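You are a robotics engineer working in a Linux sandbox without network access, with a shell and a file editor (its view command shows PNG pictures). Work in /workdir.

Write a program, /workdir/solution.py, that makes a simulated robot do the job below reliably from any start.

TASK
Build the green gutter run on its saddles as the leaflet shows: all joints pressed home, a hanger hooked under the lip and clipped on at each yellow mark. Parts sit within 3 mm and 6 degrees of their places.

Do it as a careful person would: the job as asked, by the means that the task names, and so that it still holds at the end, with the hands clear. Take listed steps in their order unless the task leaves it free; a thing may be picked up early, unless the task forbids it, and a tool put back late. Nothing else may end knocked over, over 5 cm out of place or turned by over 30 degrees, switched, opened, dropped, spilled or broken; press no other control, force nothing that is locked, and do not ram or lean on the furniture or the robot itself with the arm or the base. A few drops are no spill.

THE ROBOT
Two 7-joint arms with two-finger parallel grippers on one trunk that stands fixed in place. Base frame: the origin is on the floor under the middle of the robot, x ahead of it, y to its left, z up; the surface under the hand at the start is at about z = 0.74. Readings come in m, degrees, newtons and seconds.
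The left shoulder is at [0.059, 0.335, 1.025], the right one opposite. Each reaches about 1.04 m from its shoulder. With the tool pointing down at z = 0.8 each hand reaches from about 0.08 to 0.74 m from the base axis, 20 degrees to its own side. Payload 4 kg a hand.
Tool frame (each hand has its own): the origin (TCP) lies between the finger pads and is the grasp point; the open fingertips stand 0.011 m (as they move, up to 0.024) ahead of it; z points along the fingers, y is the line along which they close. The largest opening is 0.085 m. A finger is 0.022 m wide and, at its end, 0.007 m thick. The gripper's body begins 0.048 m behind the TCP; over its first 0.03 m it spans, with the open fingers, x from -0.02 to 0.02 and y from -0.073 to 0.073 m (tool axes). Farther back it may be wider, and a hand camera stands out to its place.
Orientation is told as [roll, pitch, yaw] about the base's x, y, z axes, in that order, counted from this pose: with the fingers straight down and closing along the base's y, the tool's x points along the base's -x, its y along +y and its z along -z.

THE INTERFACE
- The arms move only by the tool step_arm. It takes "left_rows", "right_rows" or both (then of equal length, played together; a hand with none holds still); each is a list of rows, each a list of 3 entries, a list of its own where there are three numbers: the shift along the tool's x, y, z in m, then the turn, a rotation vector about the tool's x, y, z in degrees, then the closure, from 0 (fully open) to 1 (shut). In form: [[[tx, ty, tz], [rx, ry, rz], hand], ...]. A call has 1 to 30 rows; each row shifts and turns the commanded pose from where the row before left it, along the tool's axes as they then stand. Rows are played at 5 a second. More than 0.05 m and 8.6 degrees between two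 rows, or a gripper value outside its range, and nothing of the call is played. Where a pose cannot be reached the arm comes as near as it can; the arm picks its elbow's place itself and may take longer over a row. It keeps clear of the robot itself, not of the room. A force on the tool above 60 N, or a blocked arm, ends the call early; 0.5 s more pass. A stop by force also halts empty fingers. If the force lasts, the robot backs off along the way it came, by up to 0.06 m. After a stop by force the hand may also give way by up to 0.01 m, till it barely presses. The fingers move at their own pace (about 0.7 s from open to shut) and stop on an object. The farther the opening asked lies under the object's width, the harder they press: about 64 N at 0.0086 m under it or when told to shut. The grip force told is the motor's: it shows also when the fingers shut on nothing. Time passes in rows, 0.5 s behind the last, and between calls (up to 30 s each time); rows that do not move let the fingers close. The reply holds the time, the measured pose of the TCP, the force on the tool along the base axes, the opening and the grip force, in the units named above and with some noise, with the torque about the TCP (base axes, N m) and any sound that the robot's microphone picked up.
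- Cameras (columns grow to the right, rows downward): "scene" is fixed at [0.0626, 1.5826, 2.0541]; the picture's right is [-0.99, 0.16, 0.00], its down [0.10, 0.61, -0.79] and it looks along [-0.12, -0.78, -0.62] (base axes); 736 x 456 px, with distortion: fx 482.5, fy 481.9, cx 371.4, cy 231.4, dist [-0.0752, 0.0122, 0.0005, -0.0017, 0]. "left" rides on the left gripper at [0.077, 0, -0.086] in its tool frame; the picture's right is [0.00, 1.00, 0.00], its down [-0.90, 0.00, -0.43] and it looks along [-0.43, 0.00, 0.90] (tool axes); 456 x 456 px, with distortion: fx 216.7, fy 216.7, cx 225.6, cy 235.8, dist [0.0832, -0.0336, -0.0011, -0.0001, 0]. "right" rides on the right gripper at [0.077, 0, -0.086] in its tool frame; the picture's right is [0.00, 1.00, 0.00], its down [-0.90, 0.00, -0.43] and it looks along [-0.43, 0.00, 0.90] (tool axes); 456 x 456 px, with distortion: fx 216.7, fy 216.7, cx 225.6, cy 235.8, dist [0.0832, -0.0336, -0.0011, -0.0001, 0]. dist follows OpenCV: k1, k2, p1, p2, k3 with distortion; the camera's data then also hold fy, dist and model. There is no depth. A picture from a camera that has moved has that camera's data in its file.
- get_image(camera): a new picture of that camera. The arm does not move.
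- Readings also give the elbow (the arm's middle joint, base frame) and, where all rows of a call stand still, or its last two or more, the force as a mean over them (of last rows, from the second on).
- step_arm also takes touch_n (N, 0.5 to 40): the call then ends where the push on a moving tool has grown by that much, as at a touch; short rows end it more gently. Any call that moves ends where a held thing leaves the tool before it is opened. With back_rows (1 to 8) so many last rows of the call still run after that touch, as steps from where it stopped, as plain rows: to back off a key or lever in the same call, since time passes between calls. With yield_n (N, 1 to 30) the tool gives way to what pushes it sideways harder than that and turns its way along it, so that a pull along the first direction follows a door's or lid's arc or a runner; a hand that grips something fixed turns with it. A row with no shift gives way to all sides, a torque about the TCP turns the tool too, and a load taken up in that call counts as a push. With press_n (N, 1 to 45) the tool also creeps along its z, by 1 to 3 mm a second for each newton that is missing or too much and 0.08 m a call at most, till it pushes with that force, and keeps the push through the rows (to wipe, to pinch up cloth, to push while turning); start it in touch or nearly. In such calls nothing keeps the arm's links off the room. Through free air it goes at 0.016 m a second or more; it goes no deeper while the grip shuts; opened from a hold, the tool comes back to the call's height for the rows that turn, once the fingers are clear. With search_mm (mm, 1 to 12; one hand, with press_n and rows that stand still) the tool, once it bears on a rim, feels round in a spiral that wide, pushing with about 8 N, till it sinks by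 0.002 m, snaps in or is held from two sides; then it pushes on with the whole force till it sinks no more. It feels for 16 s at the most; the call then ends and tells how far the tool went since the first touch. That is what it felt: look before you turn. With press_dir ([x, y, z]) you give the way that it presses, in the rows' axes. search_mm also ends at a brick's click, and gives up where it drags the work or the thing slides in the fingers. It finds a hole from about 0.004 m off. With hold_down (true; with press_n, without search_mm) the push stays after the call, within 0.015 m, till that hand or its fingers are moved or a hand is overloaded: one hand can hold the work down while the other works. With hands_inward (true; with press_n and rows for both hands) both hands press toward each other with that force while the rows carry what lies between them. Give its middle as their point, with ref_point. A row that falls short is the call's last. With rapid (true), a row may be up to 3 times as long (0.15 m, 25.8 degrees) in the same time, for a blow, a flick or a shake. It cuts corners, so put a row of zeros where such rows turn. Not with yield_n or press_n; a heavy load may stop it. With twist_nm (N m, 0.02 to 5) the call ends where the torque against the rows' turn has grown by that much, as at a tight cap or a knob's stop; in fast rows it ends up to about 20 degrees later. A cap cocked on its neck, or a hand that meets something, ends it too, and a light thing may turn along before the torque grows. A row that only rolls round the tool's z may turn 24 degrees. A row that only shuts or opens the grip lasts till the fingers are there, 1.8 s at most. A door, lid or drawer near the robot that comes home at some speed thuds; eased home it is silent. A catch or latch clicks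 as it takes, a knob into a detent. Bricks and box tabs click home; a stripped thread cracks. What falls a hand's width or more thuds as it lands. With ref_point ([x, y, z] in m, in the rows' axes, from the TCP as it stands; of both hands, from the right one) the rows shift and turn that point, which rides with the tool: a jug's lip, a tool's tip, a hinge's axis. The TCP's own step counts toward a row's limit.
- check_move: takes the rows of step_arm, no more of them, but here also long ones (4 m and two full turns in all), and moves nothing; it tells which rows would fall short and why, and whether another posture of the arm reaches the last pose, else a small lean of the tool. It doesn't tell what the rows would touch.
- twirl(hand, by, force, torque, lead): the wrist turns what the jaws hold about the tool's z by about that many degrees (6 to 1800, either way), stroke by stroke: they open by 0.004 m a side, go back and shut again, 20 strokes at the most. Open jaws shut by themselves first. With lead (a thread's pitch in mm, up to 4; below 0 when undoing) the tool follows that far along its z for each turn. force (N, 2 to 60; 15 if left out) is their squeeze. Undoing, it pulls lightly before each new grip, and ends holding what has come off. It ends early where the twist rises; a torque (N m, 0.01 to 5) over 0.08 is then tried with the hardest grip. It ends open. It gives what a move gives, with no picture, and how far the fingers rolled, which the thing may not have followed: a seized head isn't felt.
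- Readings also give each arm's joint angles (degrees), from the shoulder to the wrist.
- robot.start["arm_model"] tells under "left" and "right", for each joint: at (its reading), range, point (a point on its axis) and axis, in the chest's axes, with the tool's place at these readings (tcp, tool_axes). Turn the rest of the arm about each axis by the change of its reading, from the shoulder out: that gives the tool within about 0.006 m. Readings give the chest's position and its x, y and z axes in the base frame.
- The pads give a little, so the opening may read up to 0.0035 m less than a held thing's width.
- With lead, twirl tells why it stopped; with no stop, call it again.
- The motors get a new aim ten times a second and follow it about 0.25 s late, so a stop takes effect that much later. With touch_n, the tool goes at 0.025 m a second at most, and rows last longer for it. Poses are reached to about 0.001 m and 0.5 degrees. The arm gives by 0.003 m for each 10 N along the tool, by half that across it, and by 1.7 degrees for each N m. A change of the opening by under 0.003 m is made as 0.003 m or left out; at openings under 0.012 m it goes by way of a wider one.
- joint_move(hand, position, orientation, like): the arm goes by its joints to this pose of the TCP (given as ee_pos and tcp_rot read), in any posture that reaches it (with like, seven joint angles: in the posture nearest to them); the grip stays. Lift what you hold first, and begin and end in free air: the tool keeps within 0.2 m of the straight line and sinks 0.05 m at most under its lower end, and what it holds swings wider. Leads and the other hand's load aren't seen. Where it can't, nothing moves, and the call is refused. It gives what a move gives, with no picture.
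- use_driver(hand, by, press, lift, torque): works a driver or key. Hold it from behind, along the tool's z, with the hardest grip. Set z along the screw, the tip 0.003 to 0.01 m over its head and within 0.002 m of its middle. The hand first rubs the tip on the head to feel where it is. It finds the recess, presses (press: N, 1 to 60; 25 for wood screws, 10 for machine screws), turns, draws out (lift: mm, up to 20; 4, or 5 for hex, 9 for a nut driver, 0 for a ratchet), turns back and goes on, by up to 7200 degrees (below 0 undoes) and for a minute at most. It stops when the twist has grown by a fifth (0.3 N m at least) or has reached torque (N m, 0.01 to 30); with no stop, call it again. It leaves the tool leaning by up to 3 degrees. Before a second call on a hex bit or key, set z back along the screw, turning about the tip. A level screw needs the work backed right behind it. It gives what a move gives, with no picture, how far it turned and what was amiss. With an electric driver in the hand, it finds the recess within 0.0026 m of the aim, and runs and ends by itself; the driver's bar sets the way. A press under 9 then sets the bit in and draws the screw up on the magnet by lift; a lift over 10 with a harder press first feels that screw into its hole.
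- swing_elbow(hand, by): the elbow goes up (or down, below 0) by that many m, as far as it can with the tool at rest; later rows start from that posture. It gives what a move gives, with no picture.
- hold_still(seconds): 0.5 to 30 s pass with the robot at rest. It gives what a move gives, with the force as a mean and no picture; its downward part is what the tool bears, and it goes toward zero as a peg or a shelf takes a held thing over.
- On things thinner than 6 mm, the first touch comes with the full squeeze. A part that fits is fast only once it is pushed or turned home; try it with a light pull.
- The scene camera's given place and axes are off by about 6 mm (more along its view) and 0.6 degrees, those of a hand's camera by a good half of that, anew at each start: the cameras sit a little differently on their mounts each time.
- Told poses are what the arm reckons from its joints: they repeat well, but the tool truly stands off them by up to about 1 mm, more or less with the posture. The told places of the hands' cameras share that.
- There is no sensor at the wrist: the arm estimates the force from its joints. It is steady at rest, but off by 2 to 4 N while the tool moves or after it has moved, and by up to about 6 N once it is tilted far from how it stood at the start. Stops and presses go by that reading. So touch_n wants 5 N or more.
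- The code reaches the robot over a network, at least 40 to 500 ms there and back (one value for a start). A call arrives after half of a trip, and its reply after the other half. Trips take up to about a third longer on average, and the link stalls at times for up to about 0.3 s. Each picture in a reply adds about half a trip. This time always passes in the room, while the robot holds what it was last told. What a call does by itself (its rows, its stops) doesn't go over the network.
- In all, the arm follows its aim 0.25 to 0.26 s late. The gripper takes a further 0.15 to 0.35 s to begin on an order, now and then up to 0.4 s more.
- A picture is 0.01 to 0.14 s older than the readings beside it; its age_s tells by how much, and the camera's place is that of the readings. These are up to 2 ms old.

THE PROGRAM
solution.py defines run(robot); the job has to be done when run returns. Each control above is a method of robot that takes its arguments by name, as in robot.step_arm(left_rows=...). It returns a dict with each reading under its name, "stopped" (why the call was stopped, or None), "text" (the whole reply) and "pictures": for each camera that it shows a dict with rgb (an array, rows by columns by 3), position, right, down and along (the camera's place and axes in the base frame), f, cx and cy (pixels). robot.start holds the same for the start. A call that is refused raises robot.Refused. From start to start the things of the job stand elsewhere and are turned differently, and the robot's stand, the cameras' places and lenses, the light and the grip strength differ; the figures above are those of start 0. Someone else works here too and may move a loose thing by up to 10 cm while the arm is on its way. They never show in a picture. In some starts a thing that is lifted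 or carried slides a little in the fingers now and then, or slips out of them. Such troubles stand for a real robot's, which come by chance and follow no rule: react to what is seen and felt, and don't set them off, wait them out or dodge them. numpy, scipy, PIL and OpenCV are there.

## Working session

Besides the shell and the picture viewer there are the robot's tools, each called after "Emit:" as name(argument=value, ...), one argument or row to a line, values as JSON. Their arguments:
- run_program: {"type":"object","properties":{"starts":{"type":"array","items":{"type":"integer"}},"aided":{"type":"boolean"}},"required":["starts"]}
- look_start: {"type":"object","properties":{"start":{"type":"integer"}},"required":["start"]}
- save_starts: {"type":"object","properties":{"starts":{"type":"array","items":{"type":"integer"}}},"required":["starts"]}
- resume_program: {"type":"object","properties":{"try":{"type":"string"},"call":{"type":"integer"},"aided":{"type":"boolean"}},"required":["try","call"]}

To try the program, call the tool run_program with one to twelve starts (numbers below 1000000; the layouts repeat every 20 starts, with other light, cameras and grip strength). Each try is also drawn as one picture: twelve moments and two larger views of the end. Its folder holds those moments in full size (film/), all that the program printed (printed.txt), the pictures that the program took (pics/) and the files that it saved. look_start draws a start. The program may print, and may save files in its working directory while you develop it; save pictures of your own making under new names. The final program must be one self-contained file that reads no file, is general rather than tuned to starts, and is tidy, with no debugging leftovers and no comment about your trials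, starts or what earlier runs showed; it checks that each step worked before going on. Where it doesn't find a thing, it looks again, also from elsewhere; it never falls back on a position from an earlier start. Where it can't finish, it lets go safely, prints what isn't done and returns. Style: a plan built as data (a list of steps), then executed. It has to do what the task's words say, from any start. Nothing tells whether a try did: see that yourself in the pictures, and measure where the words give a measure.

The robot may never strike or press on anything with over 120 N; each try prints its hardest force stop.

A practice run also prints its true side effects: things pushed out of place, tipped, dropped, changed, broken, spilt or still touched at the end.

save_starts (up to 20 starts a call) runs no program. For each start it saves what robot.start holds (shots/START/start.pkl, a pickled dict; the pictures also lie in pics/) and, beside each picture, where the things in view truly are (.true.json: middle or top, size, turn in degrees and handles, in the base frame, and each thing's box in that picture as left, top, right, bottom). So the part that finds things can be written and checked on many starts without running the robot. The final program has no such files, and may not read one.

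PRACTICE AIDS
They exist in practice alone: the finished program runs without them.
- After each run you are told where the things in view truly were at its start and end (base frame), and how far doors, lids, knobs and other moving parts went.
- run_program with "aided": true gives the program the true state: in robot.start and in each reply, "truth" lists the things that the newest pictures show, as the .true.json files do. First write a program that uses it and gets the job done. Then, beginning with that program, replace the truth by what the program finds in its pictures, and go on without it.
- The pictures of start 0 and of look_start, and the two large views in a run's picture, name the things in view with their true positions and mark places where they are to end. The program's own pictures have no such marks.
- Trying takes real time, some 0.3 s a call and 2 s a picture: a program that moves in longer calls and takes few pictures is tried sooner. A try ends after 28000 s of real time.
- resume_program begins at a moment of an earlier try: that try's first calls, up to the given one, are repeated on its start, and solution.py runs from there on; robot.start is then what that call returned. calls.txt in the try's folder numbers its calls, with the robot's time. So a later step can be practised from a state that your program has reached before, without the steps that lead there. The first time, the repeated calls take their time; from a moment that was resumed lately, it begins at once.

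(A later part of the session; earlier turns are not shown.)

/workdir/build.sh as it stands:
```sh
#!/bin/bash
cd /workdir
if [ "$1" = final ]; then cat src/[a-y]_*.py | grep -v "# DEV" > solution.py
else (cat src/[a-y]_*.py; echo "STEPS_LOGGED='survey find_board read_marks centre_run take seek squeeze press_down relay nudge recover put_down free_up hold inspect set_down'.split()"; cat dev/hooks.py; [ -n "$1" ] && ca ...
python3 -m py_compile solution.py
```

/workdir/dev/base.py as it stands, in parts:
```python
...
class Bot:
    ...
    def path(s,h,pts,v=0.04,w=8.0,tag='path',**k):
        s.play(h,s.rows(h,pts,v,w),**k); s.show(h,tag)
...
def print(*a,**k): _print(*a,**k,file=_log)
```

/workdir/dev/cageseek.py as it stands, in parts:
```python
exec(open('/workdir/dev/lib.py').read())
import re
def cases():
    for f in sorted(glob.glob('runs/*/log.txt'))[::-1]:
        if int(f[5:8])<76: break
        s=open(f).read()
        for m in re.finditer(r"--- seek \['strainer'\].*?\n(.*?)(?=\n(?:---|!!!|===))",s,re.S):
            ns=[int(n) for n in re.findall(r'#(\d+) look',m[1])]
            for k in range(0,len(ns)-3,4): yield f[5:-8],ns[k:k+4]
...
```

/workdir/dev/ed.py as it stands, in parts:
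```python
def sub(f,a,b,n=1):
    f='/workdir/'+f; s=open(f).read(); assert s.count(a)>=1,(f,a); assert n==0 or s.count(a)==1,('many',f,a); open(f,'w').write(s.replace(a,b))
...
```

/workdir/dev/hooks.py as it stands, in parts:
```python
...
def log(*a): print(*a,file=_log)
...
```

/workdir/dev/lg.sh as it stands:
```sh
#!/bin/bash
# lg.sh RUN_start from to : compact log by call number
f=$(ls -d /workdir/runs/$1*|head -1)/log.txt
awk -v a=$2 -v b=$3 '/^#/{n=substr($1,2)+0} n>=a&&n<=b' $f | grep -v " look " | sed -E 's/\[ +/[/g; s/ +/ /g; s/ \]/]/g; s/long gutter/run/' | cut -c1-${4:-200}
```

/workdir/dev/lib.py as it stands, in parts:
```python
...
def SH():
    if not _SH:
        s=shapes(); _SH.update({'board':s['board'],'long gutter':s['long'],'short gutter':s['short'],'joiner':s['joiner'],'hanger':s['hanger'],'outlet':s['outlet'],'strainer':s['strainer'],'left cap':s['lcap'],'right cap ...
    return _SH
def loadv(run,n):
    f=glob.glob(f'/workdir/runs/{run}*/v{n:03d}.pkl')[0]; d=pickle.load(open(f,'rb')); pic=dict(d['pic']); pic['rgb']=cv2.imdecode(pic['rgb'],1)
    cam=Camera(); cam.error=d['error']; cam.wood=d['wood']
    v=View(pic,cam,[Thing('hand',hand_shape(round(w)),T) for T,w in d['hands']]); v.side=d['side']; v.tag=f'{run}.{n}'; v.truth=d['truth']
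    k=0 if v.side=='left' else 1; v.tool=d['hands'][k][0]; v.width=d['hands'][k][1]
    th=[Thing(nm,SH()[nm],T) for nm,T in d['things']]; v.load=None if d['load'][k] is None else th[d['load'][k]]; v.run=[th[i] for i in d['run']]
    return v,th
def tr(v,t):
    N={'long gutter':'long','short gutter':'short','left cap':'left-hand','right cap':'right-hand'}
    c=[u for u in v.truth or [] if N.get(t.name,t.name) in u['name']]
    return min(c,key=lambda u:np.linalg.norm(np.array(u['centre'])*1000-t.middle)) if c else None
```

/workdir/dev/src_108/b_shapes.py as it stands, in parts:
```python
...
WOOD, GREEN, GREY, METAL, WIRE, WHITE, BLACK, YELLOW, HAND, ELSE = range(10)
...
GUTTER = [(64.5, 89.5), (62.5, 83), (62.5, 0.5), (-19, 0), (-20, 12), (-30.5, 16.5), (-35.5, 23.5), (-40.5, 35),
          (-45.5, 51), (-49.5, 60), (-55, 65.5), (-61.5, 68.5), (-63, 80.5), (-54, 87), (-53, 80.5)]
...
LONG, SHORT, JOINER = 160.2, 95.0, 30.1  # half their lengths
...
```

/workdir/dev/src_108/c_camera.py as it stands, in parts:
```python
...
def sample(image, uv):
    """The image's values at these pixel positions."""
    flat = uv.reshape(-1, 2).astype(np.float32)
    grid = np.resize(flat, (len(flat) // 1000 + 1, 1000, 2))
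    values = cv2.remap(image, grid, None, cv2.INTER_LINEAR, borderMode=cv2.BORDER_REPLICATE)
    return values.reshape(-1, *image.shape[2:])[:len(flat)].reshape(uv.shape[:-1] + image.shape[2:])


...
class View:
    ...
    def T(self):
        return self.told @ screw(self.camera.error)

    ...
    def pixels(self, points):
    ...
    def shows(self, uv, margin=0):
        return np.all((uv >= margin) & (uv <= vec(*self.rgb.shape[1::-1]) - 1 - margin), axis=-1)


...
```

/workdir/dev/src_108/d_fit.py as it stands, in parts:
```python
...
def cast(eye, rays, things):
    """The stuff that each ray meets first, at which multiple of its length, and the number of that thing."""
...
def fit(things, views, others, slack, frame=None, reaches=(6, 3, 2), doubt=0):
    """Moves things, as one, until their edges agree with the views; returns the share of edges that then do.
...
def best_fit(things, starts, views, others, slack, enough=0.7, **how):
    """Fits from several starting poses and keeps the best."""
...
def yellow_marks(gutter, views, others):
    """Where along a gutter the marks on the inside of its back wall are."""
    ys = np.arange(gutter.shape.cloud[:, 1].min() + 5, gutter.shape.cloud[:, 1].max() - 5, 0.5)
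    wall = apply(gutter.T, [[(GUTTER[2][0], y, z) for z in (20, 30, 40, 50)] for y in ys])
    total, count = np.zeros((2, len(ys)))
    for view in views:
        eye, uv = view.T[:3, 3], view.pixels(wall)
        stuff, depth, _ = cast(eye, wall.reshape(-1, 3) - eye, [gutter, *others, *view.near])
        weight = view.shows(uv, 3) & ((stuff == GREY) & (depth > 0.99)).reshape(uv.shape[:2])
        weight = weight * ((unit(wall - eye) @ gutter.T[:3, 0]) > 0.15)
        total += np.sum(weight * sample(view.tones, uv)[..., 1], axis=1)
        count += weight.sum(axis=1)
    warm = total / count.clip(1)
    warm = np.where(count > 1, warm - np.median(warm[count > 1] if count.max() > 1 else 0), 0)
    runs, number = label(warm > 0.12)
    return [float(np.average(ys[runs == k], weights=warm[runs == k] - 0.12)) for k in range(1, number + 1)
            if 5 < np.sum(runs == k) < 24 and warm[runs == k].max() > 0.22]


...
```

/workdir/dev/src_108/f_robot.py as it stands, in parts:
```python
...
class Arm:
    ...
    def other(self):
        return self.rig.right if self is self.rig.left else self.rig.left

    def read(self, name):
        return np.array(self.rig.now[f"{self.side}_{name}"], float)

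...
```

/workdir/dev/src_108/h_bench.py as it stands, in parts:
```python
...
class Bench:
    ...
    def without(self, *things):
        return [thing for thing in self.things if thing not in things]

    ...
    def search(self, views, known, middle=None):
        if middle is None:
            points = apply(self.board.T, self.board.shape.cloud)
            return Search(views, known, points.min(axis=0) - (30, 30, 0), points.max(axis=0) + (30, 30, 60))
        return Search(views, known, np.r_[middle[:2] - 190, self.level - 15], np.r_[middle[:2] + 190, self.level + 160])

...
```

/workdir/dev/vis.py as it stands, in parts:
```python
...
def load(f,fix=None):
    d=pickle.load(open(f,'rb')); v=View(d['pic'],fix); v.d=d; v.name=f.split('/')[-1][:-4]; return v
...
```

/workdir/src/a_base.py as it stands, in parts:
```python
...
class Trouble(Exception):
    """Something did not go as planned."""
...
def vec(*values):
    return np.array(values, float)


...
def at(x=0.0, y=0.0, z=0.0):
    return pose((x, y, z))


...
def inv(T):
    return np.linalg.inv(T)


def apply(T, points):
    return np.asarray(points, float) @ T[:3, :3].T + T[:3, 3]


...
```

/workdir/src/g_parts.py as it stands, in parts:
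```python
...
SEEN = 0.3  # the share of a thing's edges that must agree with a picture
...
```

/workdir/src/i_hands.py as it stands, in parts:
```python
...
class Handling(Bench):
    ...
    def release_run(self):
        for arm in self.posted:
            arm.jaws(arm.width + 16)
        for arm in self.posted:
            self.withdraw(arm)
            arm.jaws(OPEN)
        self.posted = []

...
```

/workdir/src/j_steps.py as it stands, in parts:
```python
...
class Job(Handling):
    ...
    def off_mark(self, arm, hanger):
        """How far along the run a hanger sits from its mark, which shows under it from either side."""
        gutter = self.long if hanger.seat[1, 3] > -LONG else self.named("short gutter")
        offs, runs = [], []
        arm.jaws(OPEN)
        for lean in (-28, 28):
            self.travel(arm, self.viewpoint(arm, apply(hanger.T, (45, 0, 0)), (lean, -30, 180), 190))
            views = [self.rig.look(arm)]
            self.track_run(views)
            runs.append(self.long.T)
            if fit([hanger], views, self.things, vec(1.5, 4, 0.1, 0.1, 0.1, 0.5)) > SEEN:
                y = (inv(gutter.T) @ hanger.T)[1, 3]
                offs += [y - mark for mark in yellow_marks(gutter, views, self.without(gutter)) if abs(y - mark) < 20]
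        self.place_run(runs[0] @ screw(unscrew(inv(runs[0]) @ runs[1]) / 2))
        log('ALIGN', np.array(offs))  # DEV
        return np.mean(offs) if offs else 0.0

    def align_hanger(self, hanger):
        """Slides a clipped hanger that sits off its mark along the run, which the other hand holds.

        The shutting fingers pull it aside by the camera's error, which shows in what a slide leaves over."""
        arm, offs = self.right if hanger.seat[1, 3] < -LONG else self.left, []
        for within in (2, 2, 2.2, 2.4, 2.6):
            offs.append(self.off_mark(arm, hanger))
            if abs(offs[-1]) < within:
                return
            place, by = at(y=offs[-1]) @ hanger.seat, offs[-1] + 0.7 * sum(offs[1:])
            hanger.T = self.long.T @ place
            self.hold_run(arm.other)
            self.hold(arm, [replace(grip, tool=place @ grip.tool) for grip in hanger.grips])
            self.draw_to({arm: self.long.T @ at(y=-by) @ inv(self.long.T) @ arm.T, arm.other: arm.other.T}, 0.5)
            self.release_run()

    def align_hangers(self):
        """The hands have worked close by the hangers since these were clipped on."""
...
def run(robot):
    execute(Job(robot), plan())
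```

```bash
cd /workdir; cat > /tmp/t17.py <<'E'
exec(open('/workdir/dev/lib.py').read())
import re
data=[]
for d in sorted(glob.glob('runs/11[2-8]_start*')):
    if not os.path.exists(d+'/log.txt'): continue
    L=open(d+'/log.txt').read().split('\n')
    for i,l in enumerate(L):
        if not l.startswith('ALIGN'): continue
        looks=[j for j in range(max(0,i-14),i) if ' look ' in L[j]][-2:]
        for j in looks:
            m=re.search(r'\]\[(-?\d+\.?\d*) +(-?\d+\.?\d*)',L[j-1].replace('[ ','['))
            if not m or abs(abs(float(m.group(1)))-28)>3: continue
            n=int(L[j].split()[0][1:]); run=d.split('/')[1]
            v,th=loadv(run,n)
            hs=[t for t in v.run if t.name=='hanger']
            axis=v.T[:3,2]; h=min(hs,key=lambda t:np.linalg.norm(np.cross(t.middle-v.T[:3,3],axis)))
            long=v.run[0]; yrel=(inv(long.T)@h.T)[1,3]
            # refit like the program
            job=type('J',(),{})()
            fit(v.run,[v],th,vec(3,4,0.1,0.1,0.1,1))
            a=fit([h],[v],th,vec(1.5,4,0.1,0.1,0.1,0.5))
            g=long if yrel>-LONG else [t for t in v.run if t.name=='short gutter'][0]
            y=(inv(g.T)@h.T)[1,3]
            ys=y+np.arange(-30,30.1,0.5); zs=np.arange(14,60,2.)
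            wall=apply(g.T,[[(GUTTER[2][0],yy,z) for z in zs] for yy in ys])
            eye,uv=v.T[:3,3],v.pixels(wall)
            stuff,depth,_=cast(eye,wall.reshape(-1,3)-eye,[t for t in th if t.T is not None]+v.near)
            vis=v.shows(uv,3)&((stuff==GREY)&(depth>0.99)).reshape(uv.shape[:2])
            tones=sample(v.tones,uv)
            th_t=tr(v,h); lt=tr(v,long); 
            true=None
            if th_t and lt: true=(th_t['centre'][1]-lt['centre'][1])*1000
            data.append(dict(run=run,n=n,lean=float(m.group(1)),vis=vis,tones=tones,agree=a,yrel=yrel,true=true,old=[y-k for k in yellow_marks(g,[v],[t for t in th if t is not g and t.T is not None])]))
pickle.dump(data,open('/tmp/al.pkl','wb')); print(len(data))
E
grep -n "def track_run" -A14 src/*.py; time python3 /tmp/t17.py
```

```text
src/h_bench.py:188:    def track_run(self, views, slack=vec(1.5, 2.5, 0.01, 0.001, 0.001, 0.3), **how):
src/h_bench.py-189-        """Corrects where the run lies, by its green parts."""
src/h_bench.py-190-        before, green = self.long.T, [thing for thing in self.run if GREEN in thing.shape.stuff]
src/h_bench.py-191-        agree = fit(green, views, self.things, slack, before @ at(20, -80, 0), **how)
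src/h_bench.py-192-        self.place_run(self.long.T if agree > SEEN else before)
src/h_bench.py-193-        return agree
src/h_bench.py-194-
src/h_bench.py-195-    def inspect(self):
src/h_bench.py-196-        """Looks along the run, and finds it and the board anew: the run may have slid, rolled or been knocked aside."""
src/h_bench.py-197-        views = []
src/h_bench.py-198-        for ys, attitude in (((150, -200), (0, -25, 180)), ((60, -340), (0, 0, 180))):
src/h_bench.py-199-            goals = {arm: self.viewpoint(arm, apply(self.board.T, (0, y, 0)), attitude, 290)
src/h_bench.py-200-                     for arm, y in zip(self.rig.arms, ys)}
src/h_bench.py-201-            for arm in goals:
src/h_bench.py-202-                if arm.sign * (arm.T[1, 3] - goals[arm.other][1, 3]) < 180:  # it stands in the other hand's way
140
real	1m8.761s
user	2m14.580s
sys	0m0.222s
```

```bash
cd /workdir; cat > /tmp/t18.py <<'E'
import pickle,numpy as np,cv2
D=pickle.load(open('/tmp/al.pkl','rb'))
sel=[d for d in D if d['run'][:3]=='118' and d['run'][-3:] in('699','687','682')]
ims=[]
for d in sel[:48]:
    w=d['tones'][...,1]; vis=d['vis']; base=np.median(w[vis])
    g=np.clip((w-base)/0.8*255+40,0,255).astype(np.uint8)
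    im=np.stack([g,g,g],-1); im[~vis]=(im[~vis]*np.array([1,0.4,0.4])).astype(np.uint8)
    im=cv2.resize(im.transpose(1,0,2)[::-1],None,fx=2,fy=4,interpolation=cv2.INTER_NEAREST)
    im=np.pad(im,((14,2),(1,1),(0,0)))
    cv2.putText(im,f"{d['run'][-3:]}.{d['n']} {np.round(d['old'],1)}",(2,11),0,0.38,(0,255,255),1); ims.append(im)
while len(ims)%6: ims.append(ims[0]*0)
cv2.imwrite('/tmp/m.png',np.vstack([np.hstack(ims[i:i+6]) for i in range(0,len(ims),6)]))
E
python3 /tmp/t18.py
```

```text
(no output)
```

View /tmp/m.png

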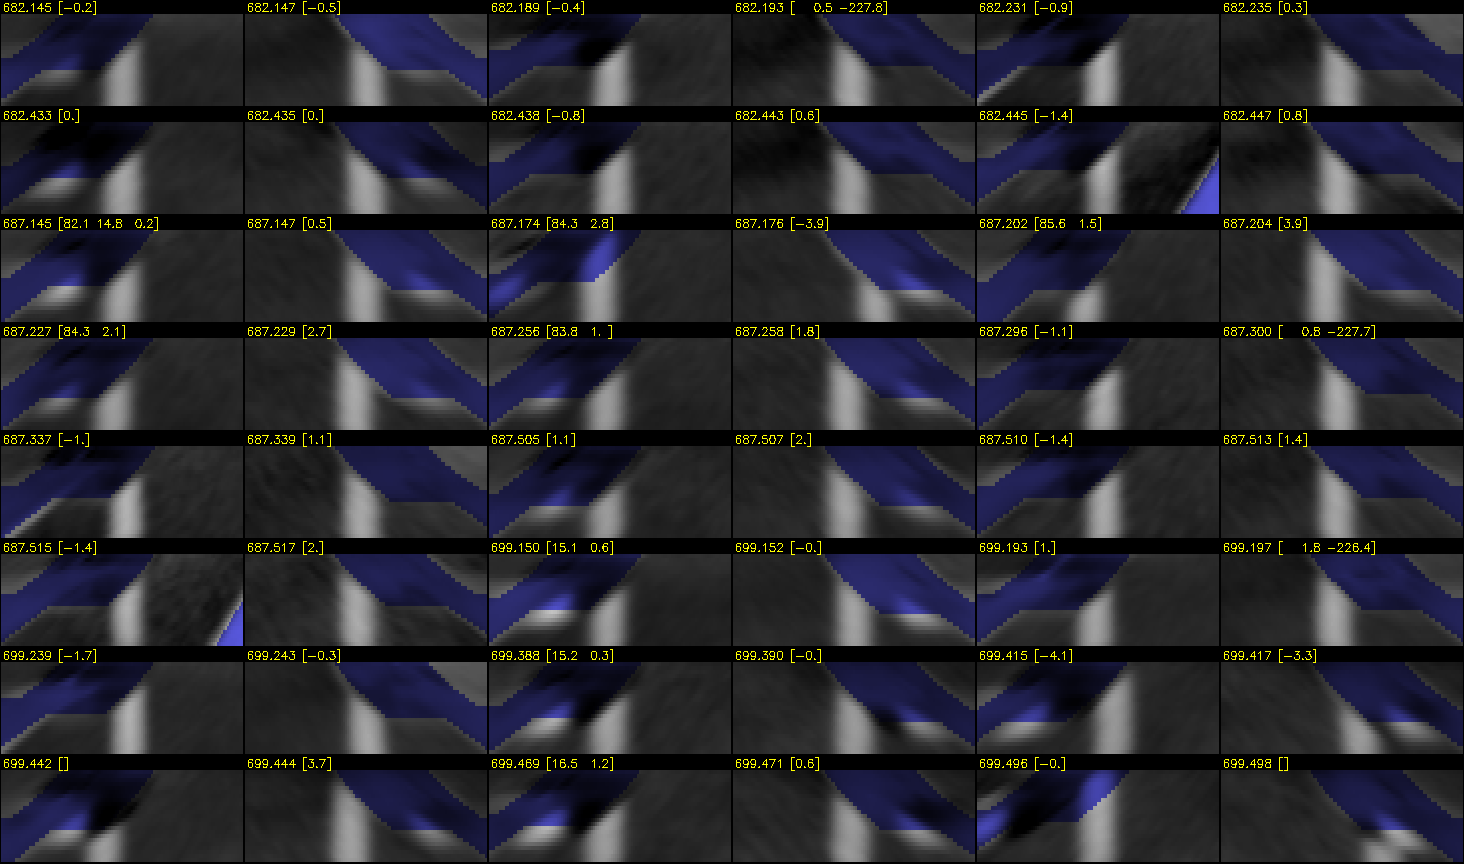

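```bash
cd /workdir; grep -n "SEEN\b.*=\|GLIMPSED.*=" src/*.py | head -3; sed -n '/^def best_fit/,/^def \|^class /p' src/*.py | head -30; dev/lg.sh 118_start699 494 499 170; python3 - <<'E'
import pickle,numpy as np
D=pickle.load(open('/tmp/al.pkl','rb'))
print(np.sort([round(d['agree'],2) for d in D])[:30])
ys=np.arange(-30,30.1,0.5); zs=np.arange(14,60,2.)
def est(d,rows,lim=9):
    k=[int((z-14)/2) for z in rows]; w=d['tones'][:,k,1]; vis=d['vis'][:,k]
    c=vis.sum(1); warm=(w*vis).sum(1)/c.clip(1); warm=np.where(c>1,warm-np.median(warm[c>1]),0)
    e=(warm-0.12).clip(0)*(abs(ys)<lim)
    return -np.average(ys,weights=e) if e.sum()>0 else np.nan
for rows in ((20,30,40,50),(14,18,22),(16,20,24),(14,16,18,20)):
    r=np.array([(est(d,rows)+est(e,rows))/2-(d['true']-min((-265,-75,115),key=lambda m:abs(m-d['true']))) for d,e in zip(D[::2],D[1::2]) if d['true'] is not None and d['run']==e['run'] and e['n']-d['n']<8])
    df=np.array([(est(d,rows)-est(e,rows)) for d,e in zip(D[::2],D[1::2]) if d['true'] is not None and d['run']==e['run'] and e['n']-d['n']<8])
    print(rows,len(r),np.isnan(r).sum(),np.nanmean(r).round(2),np.nanstd(r).round(2),np.sort(np.abs(r[~np.isnan(r)]))[-5:].round(1),'diff',np.nanmean(df).round(2),np.nanstd(df).round(2))
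E
```

```text
src/g_parts.py:4:SEEN = 0.3  # the share of a thing's edges that must agree with a picture
src/g_parts.py:6:GLIMPSED = 0.18  # the same, where the camera's place is known only roughly or little of the thing is in view
def best_fit(things, starts, views, others, slack, enough=0.7, **how):
    """Fits from several starting poses and keeps the best."""
    tried = []
    for start in starts:
        for thing, T in zip(things, start):
            thing.T = T
        tried.append((fit(things, views, others, slack, **how), [thing.T for thing in things]))
        if tried[-1][0] > enough:
            break
    best_fit.all = [round(a, 2) for a, _ in tried]  # DEV
    agree, poses = max(tried, key=lambda entry: entry[0])
    for thing, T in zip(things, poses):
        thing.T = T
    return agree


def yellow_marks(gutter, views, others):
#494 [937] L[-190.6 341.4 248.8][-0.3 0. 180.] F[0 -2 0] w85.3 d1.2 
#495 [940] R[-51.7 -215.4 137.9][-28.3 -29.9 179.8] F[-1 5 -3] w85.3 d1.2 
 fit 0.67 n210 run [1.2 -10.5 43.9] [0. 0. 0.1] moved[-0.7 0.3 0.] err[-0.8 0.5 -1.1] y-90.0 t0
 fit 0.17 n159 hanger [5.1 -276.3 80.3] [-0. 0. 0.1] moved[-0.1 -1.2 0.] err[0.1 8.7 -1.7] y-90.0 t1
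#497 [943] R[-56.8 -336.9 151.9][28.1 -30.3 180.1] F[0 4 -1] w85.3 d0.8 
 fit 0.66 n380 run [1.5 -9.2 43.9] [0. 0. -0.] moved[0.3 1.4 -0.] err[-0.5 1.8 -1.1] y-90.0 t0
 fit 0.58 n157 hanger [3.6 -284.4 80.3] [0. 0. -0.1] moved[-1.3 -10.6 -0.] err[-1.4 0.6 -1.7] y-90.0 t1
ALIGN []
#499 [948] L[-52.1 -30.7 137.4][-28. -30.1 179.7] F[1 -1 4] w85.3 d1.6 
[0.12 0.16 0.35 0.38 0.4  0.42 0.43 0.43 0.44 0.44 0.45 0.45 0.45 0.46
 0.46 0.46 0.46 0.46 0.46 0.47 0.47 0.47 0.47 0.47 0.48 0.48 0.48 0.48
 0.48 0.49]
(20, 30, 40, 50) 70 1 -0.18 0.84 [1.2 1.4 1.5 2.1 5.5] diff -1.18 1.34
(14, 18, 22) 70 0 -0.06 0.96 [1.1 1.2 1.4 4.7 5.3] diff -0.84 1.78
(16, 20, 24) 70 0 -0.06 0.96 [1.1 1.2 1.4 4.8 5.3] diff -0.97 1.78
(14, 16, 18, 20) 70 0 -0.06 0.96 [1.1 1.2 1.4 4.8 5.3] diff -0.82 1.77
```

```bash
cd /workdir; python3 - <<'E'
import pickle,numpy as np
D=pickle.load(open('/tmp/al.pkl','rb'))
ys=np.arange(-30,30.1,0.5); zs=np.arange(14,60,2.)
def est(d,rows,lim=15):
    k=[int((z-14)/2) for z in rows]; w=d['tones'][:,k,1]; vis=d['vis'][:,k]
    c=vis.sum(1); warm=(w*vis).sum(1)/c.clip(1); warm=np.where(c>1,warm-np.median(warm[c>1]),0)
    from scipy.ndimage import label
    runs,n=label(warm>0.12)
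    return [-float(np.average(ys[runs==k],weights=warm[runs==k]-0.12)) for k in range(1,n+1) if 5<np.sum(runs==k)<24 and warm[runs==k].max()>0.22]
P=[(d,e) for d,e in zip(D[::2],D[1::2]) if d['true'] is not None and min(d['agree'],e['agree'])>0.3]
for rows in ((20,30,40,50),(14,18,22),(16,20,24),(14,16,18,20),(16,20,24,40,50),(14,18,22,26,40,50)):
    cnt=np.bincount([len([o for o in est(d,rows) if abs(o)<20]) for d in D],minlength=3)
    f=lambda d:min(est(d,rows) or [np.nan],key=abs)
    r=np.array([(f(d)+f(e))/2-(d['true']-min((-265,-75,115),key=lambda m:abs(m-d['true']))) for d,e in P]); df=np.array([f(d)-f(e) for d,e in P])
    print(rows,cnt,np.nanmean(r).round(2),np.nanstd(r).round(2),np.sort(np.abs(r[~np.isnan(r)]))[-5:].round(1),'diff',np.nanmean(df).round(2),np.nanstd(df).round(2))
E
grep -n "^GUTTER" -A3 src/b_shapes.py; grep -n "yellow_marks" src/*.py
```

```text
(20, 30, 40, 50) [  2 136   2] -0.23 0.42 [1.  1.1 1.1 1.2 1.4] diff -1.31 0.96
(14, 18, 22) [  1 139   0] -0.19 0.39 [0.9 0.9 0.9 1.1 1.2] diff -1.12 0.97
(16, 20, 24) [  1 139   0] -0.19 0.4 [0.9 0.9 0.9 1.1 1.2] diff -1.25 0.96
(14, 16, 18, 20) [  0 140   0] -0.19 0.39 [0.9 0.9 0.9 1.1 1.2] diff -1.1 0.98
(16, 20, 24, 40, 50) [  1 139   0] -0.2 0.41 [0.9 0.9 1.  1.1 1.3] diff -1.04 1.05
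(14, 18, 22, 26, 40, 50) [  1 139   0] -0.2 0.41 [0.9 0.9 1.1 1.1 1.3] diff -1.04 1.01
81:GUTTER = [(64.5, 89.5), (62.5, 83), (62.5, 0.5), (-19, 0), (-20, 12), (-30.5, 16.5), (-35.5, 23.5), (-40.5, 35),
82-          (-45.5, 51), (-49.5, 60), (-55, 65.5), (-61.5, 68.5), (-63, 80.5), (-54, 87), (-53, 80.5)]
83-SLEEVE = [(66, 89.5), (66, -3.5), (-23, -3.5), (-23, 10), (-35, 15), (-52, 60), (-65.5, 65.5), (-65, 87.5)]
84-FLARE = [(67.2, 90), (67.2, -4.2), (-24.3, -4.2), (-24.3, 9), (-36, 14.7), (-54, 59), (-67, 65), (-67, 89.8)]
src/d_fit.py:182:def yellow_marks(gutter, views, others):
src/h_bench.py:175:        self.marks = yellow_marks(self.long, views, self.without(self.long))
src/j_steps.py:180:                for mark in yellow_marks(gutter, views, self.without(gutter)):
src/j_steps.py:241:                offs += [y - mark for mark in yellow_marks(gutter, views, self.without(gutter)) if abs(y - mark) < 20]
```

```bash
cd /workdir; grep -n "def place_run" -A8 src/h_bench.py; python3 - <<'E'
exec(open('/workdir/dev/ed.py').read())
sub('src/d_fit.py','''def yellow_marks(gutter, views, others):
    """Where along a gutter the marks on the inside of its back wall are."""''','''def yellow_marks(gutter, views, others, heights=(20, 30, 40, 50)):
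    """Where along a gutter the marks on the inside of its back wall are."""''')
sub('src/d_fit.py','for z in (20, 30, 40, 50)] for y in ys])','for z in heights] for y in ys])')
sub('src/j_steps.py','''        """How far along the run a hanger sits from its mark, which shows under it from either side."""
''','''        """How far along the run a hanger sits from its mark, whose foot shows under it from either side."""
''')
sub('src/j_steps.py','''            if fit([hanger], views, self.things, vec(1.5, 4, 0.1, 0.1, 0.1, 0.5)) > SEEN:
                y = (inv(gutter.T) @ hanger.T)[1, 3]
                offs += [y - mark for mark in yellow_marks(gutter, views, self.without(gutter)) if abs(y - mark) < 20]
''','''            due, starts = (inv(gutter.T) @ hanger.T)[1, 3], [[hanger.T @ at(y=y)] for y in (0, -7, 7, -14, 14)]
            if best_fit([hanger], starts, views, self.things, vec(1.5, 4, 0.1, 0.1, 0.1, 0.5), 0.42) > SEEN:
                marks = yellow_marks(gutter, views, self.without(gutter), (14, 16, 18, 20))
                offs += [(inv(gutter.T) @ hanger.T)[1, 3] - mark for mark in marks if abs(mark - due) < 6]
''')
sub('src/j_steps.py','''        return np.mean(offs) if offs else 0.0
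''','''        if not offs:
            raise Trouble("a hanger is not seen at its mark")
        return np.mean(offs)
''')
sub('src/j_steps.py','''            place, by = at(y=offs[-1]) @ hanger.seat, offs[-1] + 0.7 * sum(offs[1:])
''','''            place, by = at(y=offs[-1]) @ hanger.seat, offs[-1] + np.clip(0.7 * sum(offs[1:]), -3, 3)
''')
sub('src/j_steps.py','''arm.other: arm.other.T}, 0.5)
            self.release_run()
''','''arm.other: arm.other.T}, 0.5)
            self.release_run()
        raise Trouble("a hanger does not come to sit at its mark")
''')
E
sed -n '/def off_mark/,/def carry_inward/p' src/j_steps.py; cat dev/mkres.sh; dev/mkres.sh 118_start699 511 2>&1 | tail -3
```

```text
183:    def place_run(self, T):
184-        self.long.T = T
185-        for part in self.run[1:]:
186-            part.T = T @ part.seat
187-
188-    def track_run(self, views, slack=vec(1.5, 2.5, 0.01, 0.001, 0.001, 0.3), **how):
189-        """Corrects where the run lies, by its green parts."""
190-        before, green = self.long.T, [thing for thing in self.run if GREEN in thing.shape.stuff]
191-        agree = fit(green, views, self.things, slack, before @ at(20, -80, 0), **how)
    def off_mark(self, arm, hanger):
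        """How far along the run a hanger sits from its mark, whose foot shows under it from either side."""
        gutter = self.long if hanger.seat[1, 3] > -LONG else self.named("short gutter")
        offs, runs = [], []
        arm.jaws(OPEN)
        for lean in (-28, 28):
            self.travel(arm, self.viewpoint(arm, apply(hanger.T, (45, 0, 0)), (lean, -30, 180), 190))
            views = [self.rig.look(arm)]
            self.track_run(views)
            runs.append(self.long.T)
            due, starts = (inv(gutter.T) @ hanger.T)[1, 3], [[hanger.T @ at(y=y)] for y in (0, -7, 7, -14, 14)]
            if best_fit([hanger], starts, views, self.things, vec(1.5, 4, 0.1, 0.1, 0.1, 0.5), 0.42) > SEEN:
                marks = yellow_marks(gutter, views, self.without(gutter), (14, 16, 18, 20))
                offs += [(inv(gutter.T) @ hanger.T)[1, 3] - mark for mark in marks if abs(mark - due) < 6]
        self.place_run(runs[0] @ screw(unscrew(inv(runs[0]) @ runs[1]) / 2))
        log('ALIGN', np.array(offs))  # DEV
        if not offs:
            raise Trouble("a hanger is not seen at its mark")
        return np.mean(offs)

    def align_hanger(self, hanger):
        """Slides a clipped hanger that sits off its mark along the run, which the other hand holds.

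        The shutting fingers pull it aside by the camera's error, which shows in what a slide leaves over."""
        arm, offs = self.right if hanger.seat[1, 3] < -LONG else self.left, []
        for within in (2, 2, 2.2, 2.4, 2.6):
            offs.append(self.off_mark(arm, hanger))
            if abs(offs[-1]) < within:
                return
            place, by = at(y=offs[-1]) @ hanger.seat, offs[-1] + np.clip(0.7 * sum(offs[1:]), -3, 3)
            hanger.T = self.long.T @ place
            self.hold_run(arm.other)
            self.hold(arm, [replace(grip, tool=place @ grip.tool) for grip in hanger.grips])
            self.draw_to({arm: self.long.T @ at(y=-by) @ inv(self.long.T) @ arm.T, arm.other: arm.other.T}, 0.5)
            self.release_run()
        raise Trouble("a hanger does not come to sit at its mark")

    def align_hangers(self):
        """The hands have worked close by the hangers since these were clipped on."""
        self.check_run()
        for hanger in (part for part in self.run if part.name == "hanger"):
            self.align_hanger(hanger)

    def carry_inward(self, arm):
#!/bin/bash
# mkres.sh RUN_startS STATE [nsteps] [extra.py] : build a solution that resumes at that state
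cat > /tmp/res.py <<E
def run(robot):
    pics=robot.start.setdefault('pictures',{})
    for k in ('left','right'):
        if k not in pics: pics[k]=pickle.load(open('/workdir/shots/0/start.pkl','rb'))['pictures'][k]
    job=Job(robot); _load(job,'/workdir/runs/$1/s$(printf %03d $2).pkl'); D.n=$2
    steps=plan()
    steps[0].finished=True
    if len(job.marks)==3: steps[3].finished=True
    todo=[s for s in steps if not s.done(job)][:${3:-20}]
    if 'prepare' in globals(): todo=prepare(job,todo) or todo
    execute(job,todo)
E
[ -n "$4" ] && cat $4 >> /tmp/res.py
cd /workdir; ./build.sh /tmp/res.py
```

Emit:
resume_program(
  try="118_start699",
  call=511,
  aided=true,
)

```text
start 699: the program ran to its end; ended at 1142 s after 84 calls; force stops 0; side effects: none; picture: runs/119_start699/film.png
truly, at the start (base frame, m): long green gutter middle [0.62, 0.05, 0.833], turned -90.0 degrees; hidden hanger middle [0.457, 0.04, 0.773], turned -90.0 degrees; hidden hanger middle [0.45, -0.016, 0.773], turned -108.0 degrees; hidden hanger middle [0.437, -0.121, 0.773], turned -121.0 degrees; wire leaf strainer middle [0.43, 0.32, 0.789], turned 147.0 degrees; green slip joiner middle [0.457, -0.206, 0.799], turned 0.0 degrees; short green gutter middle [0.457, -0.38, 0.797], turned 0.0 degrees; green left-hand end cap middle [0.622, 0.318, 0.8], turned -180.0 degrees; green right-hand end cap middle [0.622, -0.415, 0.8], turned 0.0 degrees; drop outlet middle [0.519, 0.155, 0.768], turned 121.0 degrees; gutter kit board middle [0.55, -0.05, 0.768], turned -90.0 degrees
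truly, at the end (base frame, m): long green gutter middle [0.62, 0.051, 0.833], turned -90.0 degrees; hidden hanger middle [0.623, -0.023, 0.871], turned -90.0 degrees; hidden hanger middle [0.623, 0.165, 0.871], turned -90.0 degrees; hidden hanger middle [0.623, -0.212, 0.87], turned -90.0 degrees; wire leaf strainer middle [0.642, 0.071, 0.81], turned 150.0 degrees; green slip joiner middle [0.62, -0.11, 0.831], turned 0.0 degrees; short green gutter middle [0.62, -0.207, 0.833], turned 0.0 degrees; green left-hand end cap middle [0.62, 0.206, 0.831], turned 180.0 degrees; green right-hand end cap middle [0.62, -0.297, 0.831], turned 0.0 degrees; drop outlet middle [0.642, 0.071, 0.777], turned 123.0 degrees; clip middle [0.687, 0.165, 0.872], turned to -3.9 degrees (shut -6.0, open 25.0); clip middle [0.687, -0.212, 0.87], turned to -1.3 degrees (shut -6.0, open 25.0); clip middle [0.687, -0.023, 0.872], turned to -3.9 degrees (shut -6.0, open 25.0); gutter kit board middle [0.55, -0.05, 0.768], turned -90.0 degrees; orange crew t-shirt middle [0.883, -0.352, 0.784], its own corners (two of the hem, then the upper outer ends) [[0.977, -0.344, 0.743], [0.873, -0.371, 0.742], [0.964, -0.223, 0.752], [0.952, -0.412, 0.741]], the middle of its top edge [0.773, -0.32, 0.744], 12% lying open; gutter leaflet middle [0.951, 0.033, 0.873], turned -79.0 degrees
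truly, parts that move: clip turns from -6 (shut) to 25 (open) degrees: -3.9 at the start, -3.9 to -3.9 on the way, -3.9 at the end; clip turns from -6 (shut) to 25 (open) degrees: -3.9 at the start, -3.9 to -3.9 on the way, -3.9 at the end; clip turns from -6 (shut) to 25 (open) degrees: -1.3 at the start, -1.3 to -1.3 on the way, -1.3 at the end; clip turns from -6 (shut) to 25 (open) degrees: -2.7 at the start, -3.9 to -2.7 on the way, -2.7 at the end; clip turns from -6 (shut) to 25 (open) degrees: -2.7 at the start, -3.9 to -2.7 on the way, -3.9 at the end; clip turns from -6 (shut) to 25 (open) degrees: -2.7 at the start, -3.9 to -2.7 on the way, -3.9 at the end; clip turns from -6 (shut) to 25 (open) degrees: -2.7 at the start, -2.7 to -2.7 on the way, -2.7 at the end; clip turns from -6 (shut) to 25 (open) degrees: -1.3 at the start, -1.3 to -1.3 on the way, -1.3 at the end
  return _methods._mean(a, axis=axis, dtype=dtype,
  ret = um.true_divide(
the gutter run is built
```

```bash
cd /workdir; grep "ALIGN\|best\|^===\|nan" runs/119_start699/log.txt | cut -c1-190; grep -c Warning runs/1*/printed.txt | grep -v ":0" | head; grep -n "np.median\|\.mean(\|np.mean" src/*.py | cut -c1-170
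```

```text
=== see that each hanger sits at its mark (state 511)
     best 0.41 n160 [0.41, 0.41, 0.06, 0.41, 0.02] hanger [   4.8 -285.1   80.3] [0.  0.  0.2] moved[ -0.8 -10.    0. ] err[-0.2 -0.1 -1.7] y-90.0 t1
     best 0.59 n159 [0.59] hanger [   3.4 -284.4   80.2] [ 0.   0.  -0.1] moved[ -1.6 -10.7  -0. ] err[-1.6  0.6 -1.8] y-90.0 t1
ALIGN [-9.3 -9.7]
     best 0.52 n158 [0.52] hanger [   4.2 -273.4   80.3] [-0.   0.   0.5] moved[-1.2  1.8 -0. ] err[-0.8  0.6 -1.7] y-90.0 t0
     best 0.63 n157 [0.63] hanger [   3.6 -272.9   80.3] [0.  0.  0.2] moved[-1.6  0.9 -0. ] err[-1.4  1.1 -1.7] y-90.0 t0
ALIGN [2.5 1.5]
     best 0.50 n159 [0.5] hanger [  3.5 -85.8  80.3] [ 0.  -0.   0.3] moved[-0.5  1.4  0. ] err[-0.5 -0.8 -2.7] y-90.0 t1
     best 0.61 n153 [0.61] hanger [  3.8 -83.6  80.3] [-0.  -0.   0.4] moved[-0.3  0.5  0. ] err[-0.2  1.4 -2.7] y-90.0 t1
ALIGN [0.6 2.1]
     best 0.44 n150 [0.44] hanger [  2.2 102.1  80.3] [ 0.  -0.   0.4] moved[-0.2 -1.1  0. ] err[-0.8 -0.9 -2.7] y-90.0 t1
     best 0.61 n155 [0.61] hanger [  2.6 104.2  80.3] [ 0.  -0.   0.5] moved[-0.3 -0.   0. ] err[-0.4  1.2 -2.7] y-90.0 t1
ALIGN [-2.   0.2]
=== set the run in its place on the saddles (state 562)
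runs/110_start650/printed.txt:2
runs/111_start423/printed.txt:2
runs/112_start650/printed.txt:2
runs/119_start699/printed.txt:2
src/b_shapes.py:25:    hub = [np.mean(outline, axis=0)] * len(ring)
src/c_camera.py:53:        tone = np.median(sample(self.raw_tones, uv[fingers]), axis=0) + (1.17, 0.51, 0.08)
src/c_camera.py:57:            tone = np.median(like, axis=0) if len(like) > 500 else tone
src/d_fit.py:163:    return float(shares[:2].mean() ** (0.65 if kind is Rings else 1))  # much of a ring is always lost in the mesh
src/d_fit.py:195:    warm = np.where(count > 1, warm - np.median(warm[count > 1] if count.max() > 1 else 0), 0)
src/e_search.py:68:                out.append(field.take(index).mean(axis=1))
src/e_search.py:105:        middle = np.median(middles[np.linalg.norm(middles - cage.middle, axis=1) < 60], axis=0)
src/e_search.py:121:                total += np.mean(view.shows(start) * (lines * way ** 2).real / (np.abs(way) + 1e-6), axis=1)
src/h_bench.py:154:            arm.camera.wood = np.median([view.wood_tone() for view in views[arm]], axis=0)
src/h_bench.py:155:        level = np.mean([calibrate(arm.camera, views[arm], grid, self.level) for arm in views])
src/i_hands.py:130:            return np.mean(cast(eye + (0, 0, lift), rays, self.without(arm.load))[1] < 0.95) < 0.15
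src/i_hands.py:321:        goal, room = np.mean(self.marks[gap:gap + 2]), np.diff(self.marks)[gap] / 2 - 32
src/j_steps.py:53:                steps = (0.7 * (want * vec(1, share) - (pushes if share < 1 else pushes.mean()))).clip(-3, 4)
src/j_steps.py:247:        return np.mean(offs)
```

```bash
cd /workdir; ./build.sh final; grep -c "DEV\|log(" solution.py; awk 'length>120' solution.py | wc -l; python3 -m pyflakes solution.py 2>&1 | head; wc -l solution.py; python3 - <<'E'
import re,ast
s=open('/workdir/solution.py').read(); t=ast.parse(s)
names=[n.name for n in ast.walk(t) if isinstance(n,(ast.FunctionDef,ast.ClassDef))]+[x.id for n in t.body if isinstance(n,ast.Assign) for tg in n.targets for x in ast.walk(tg) if isinstance(x,ast.Name)]
print([n for n in set(names) if len(re.findall(r'\b'+n+r'\b',s))<2])
print(re.findall(r'open\(|pickle|truth',s))
E
cp solution.py dev/final_120.py; rm -rf dev/src_120; cp -r src dev/src_120
```

```text
2
0
python3.13: No module named pyflakes
2281 solution.py
['YELLOW']
[]
```

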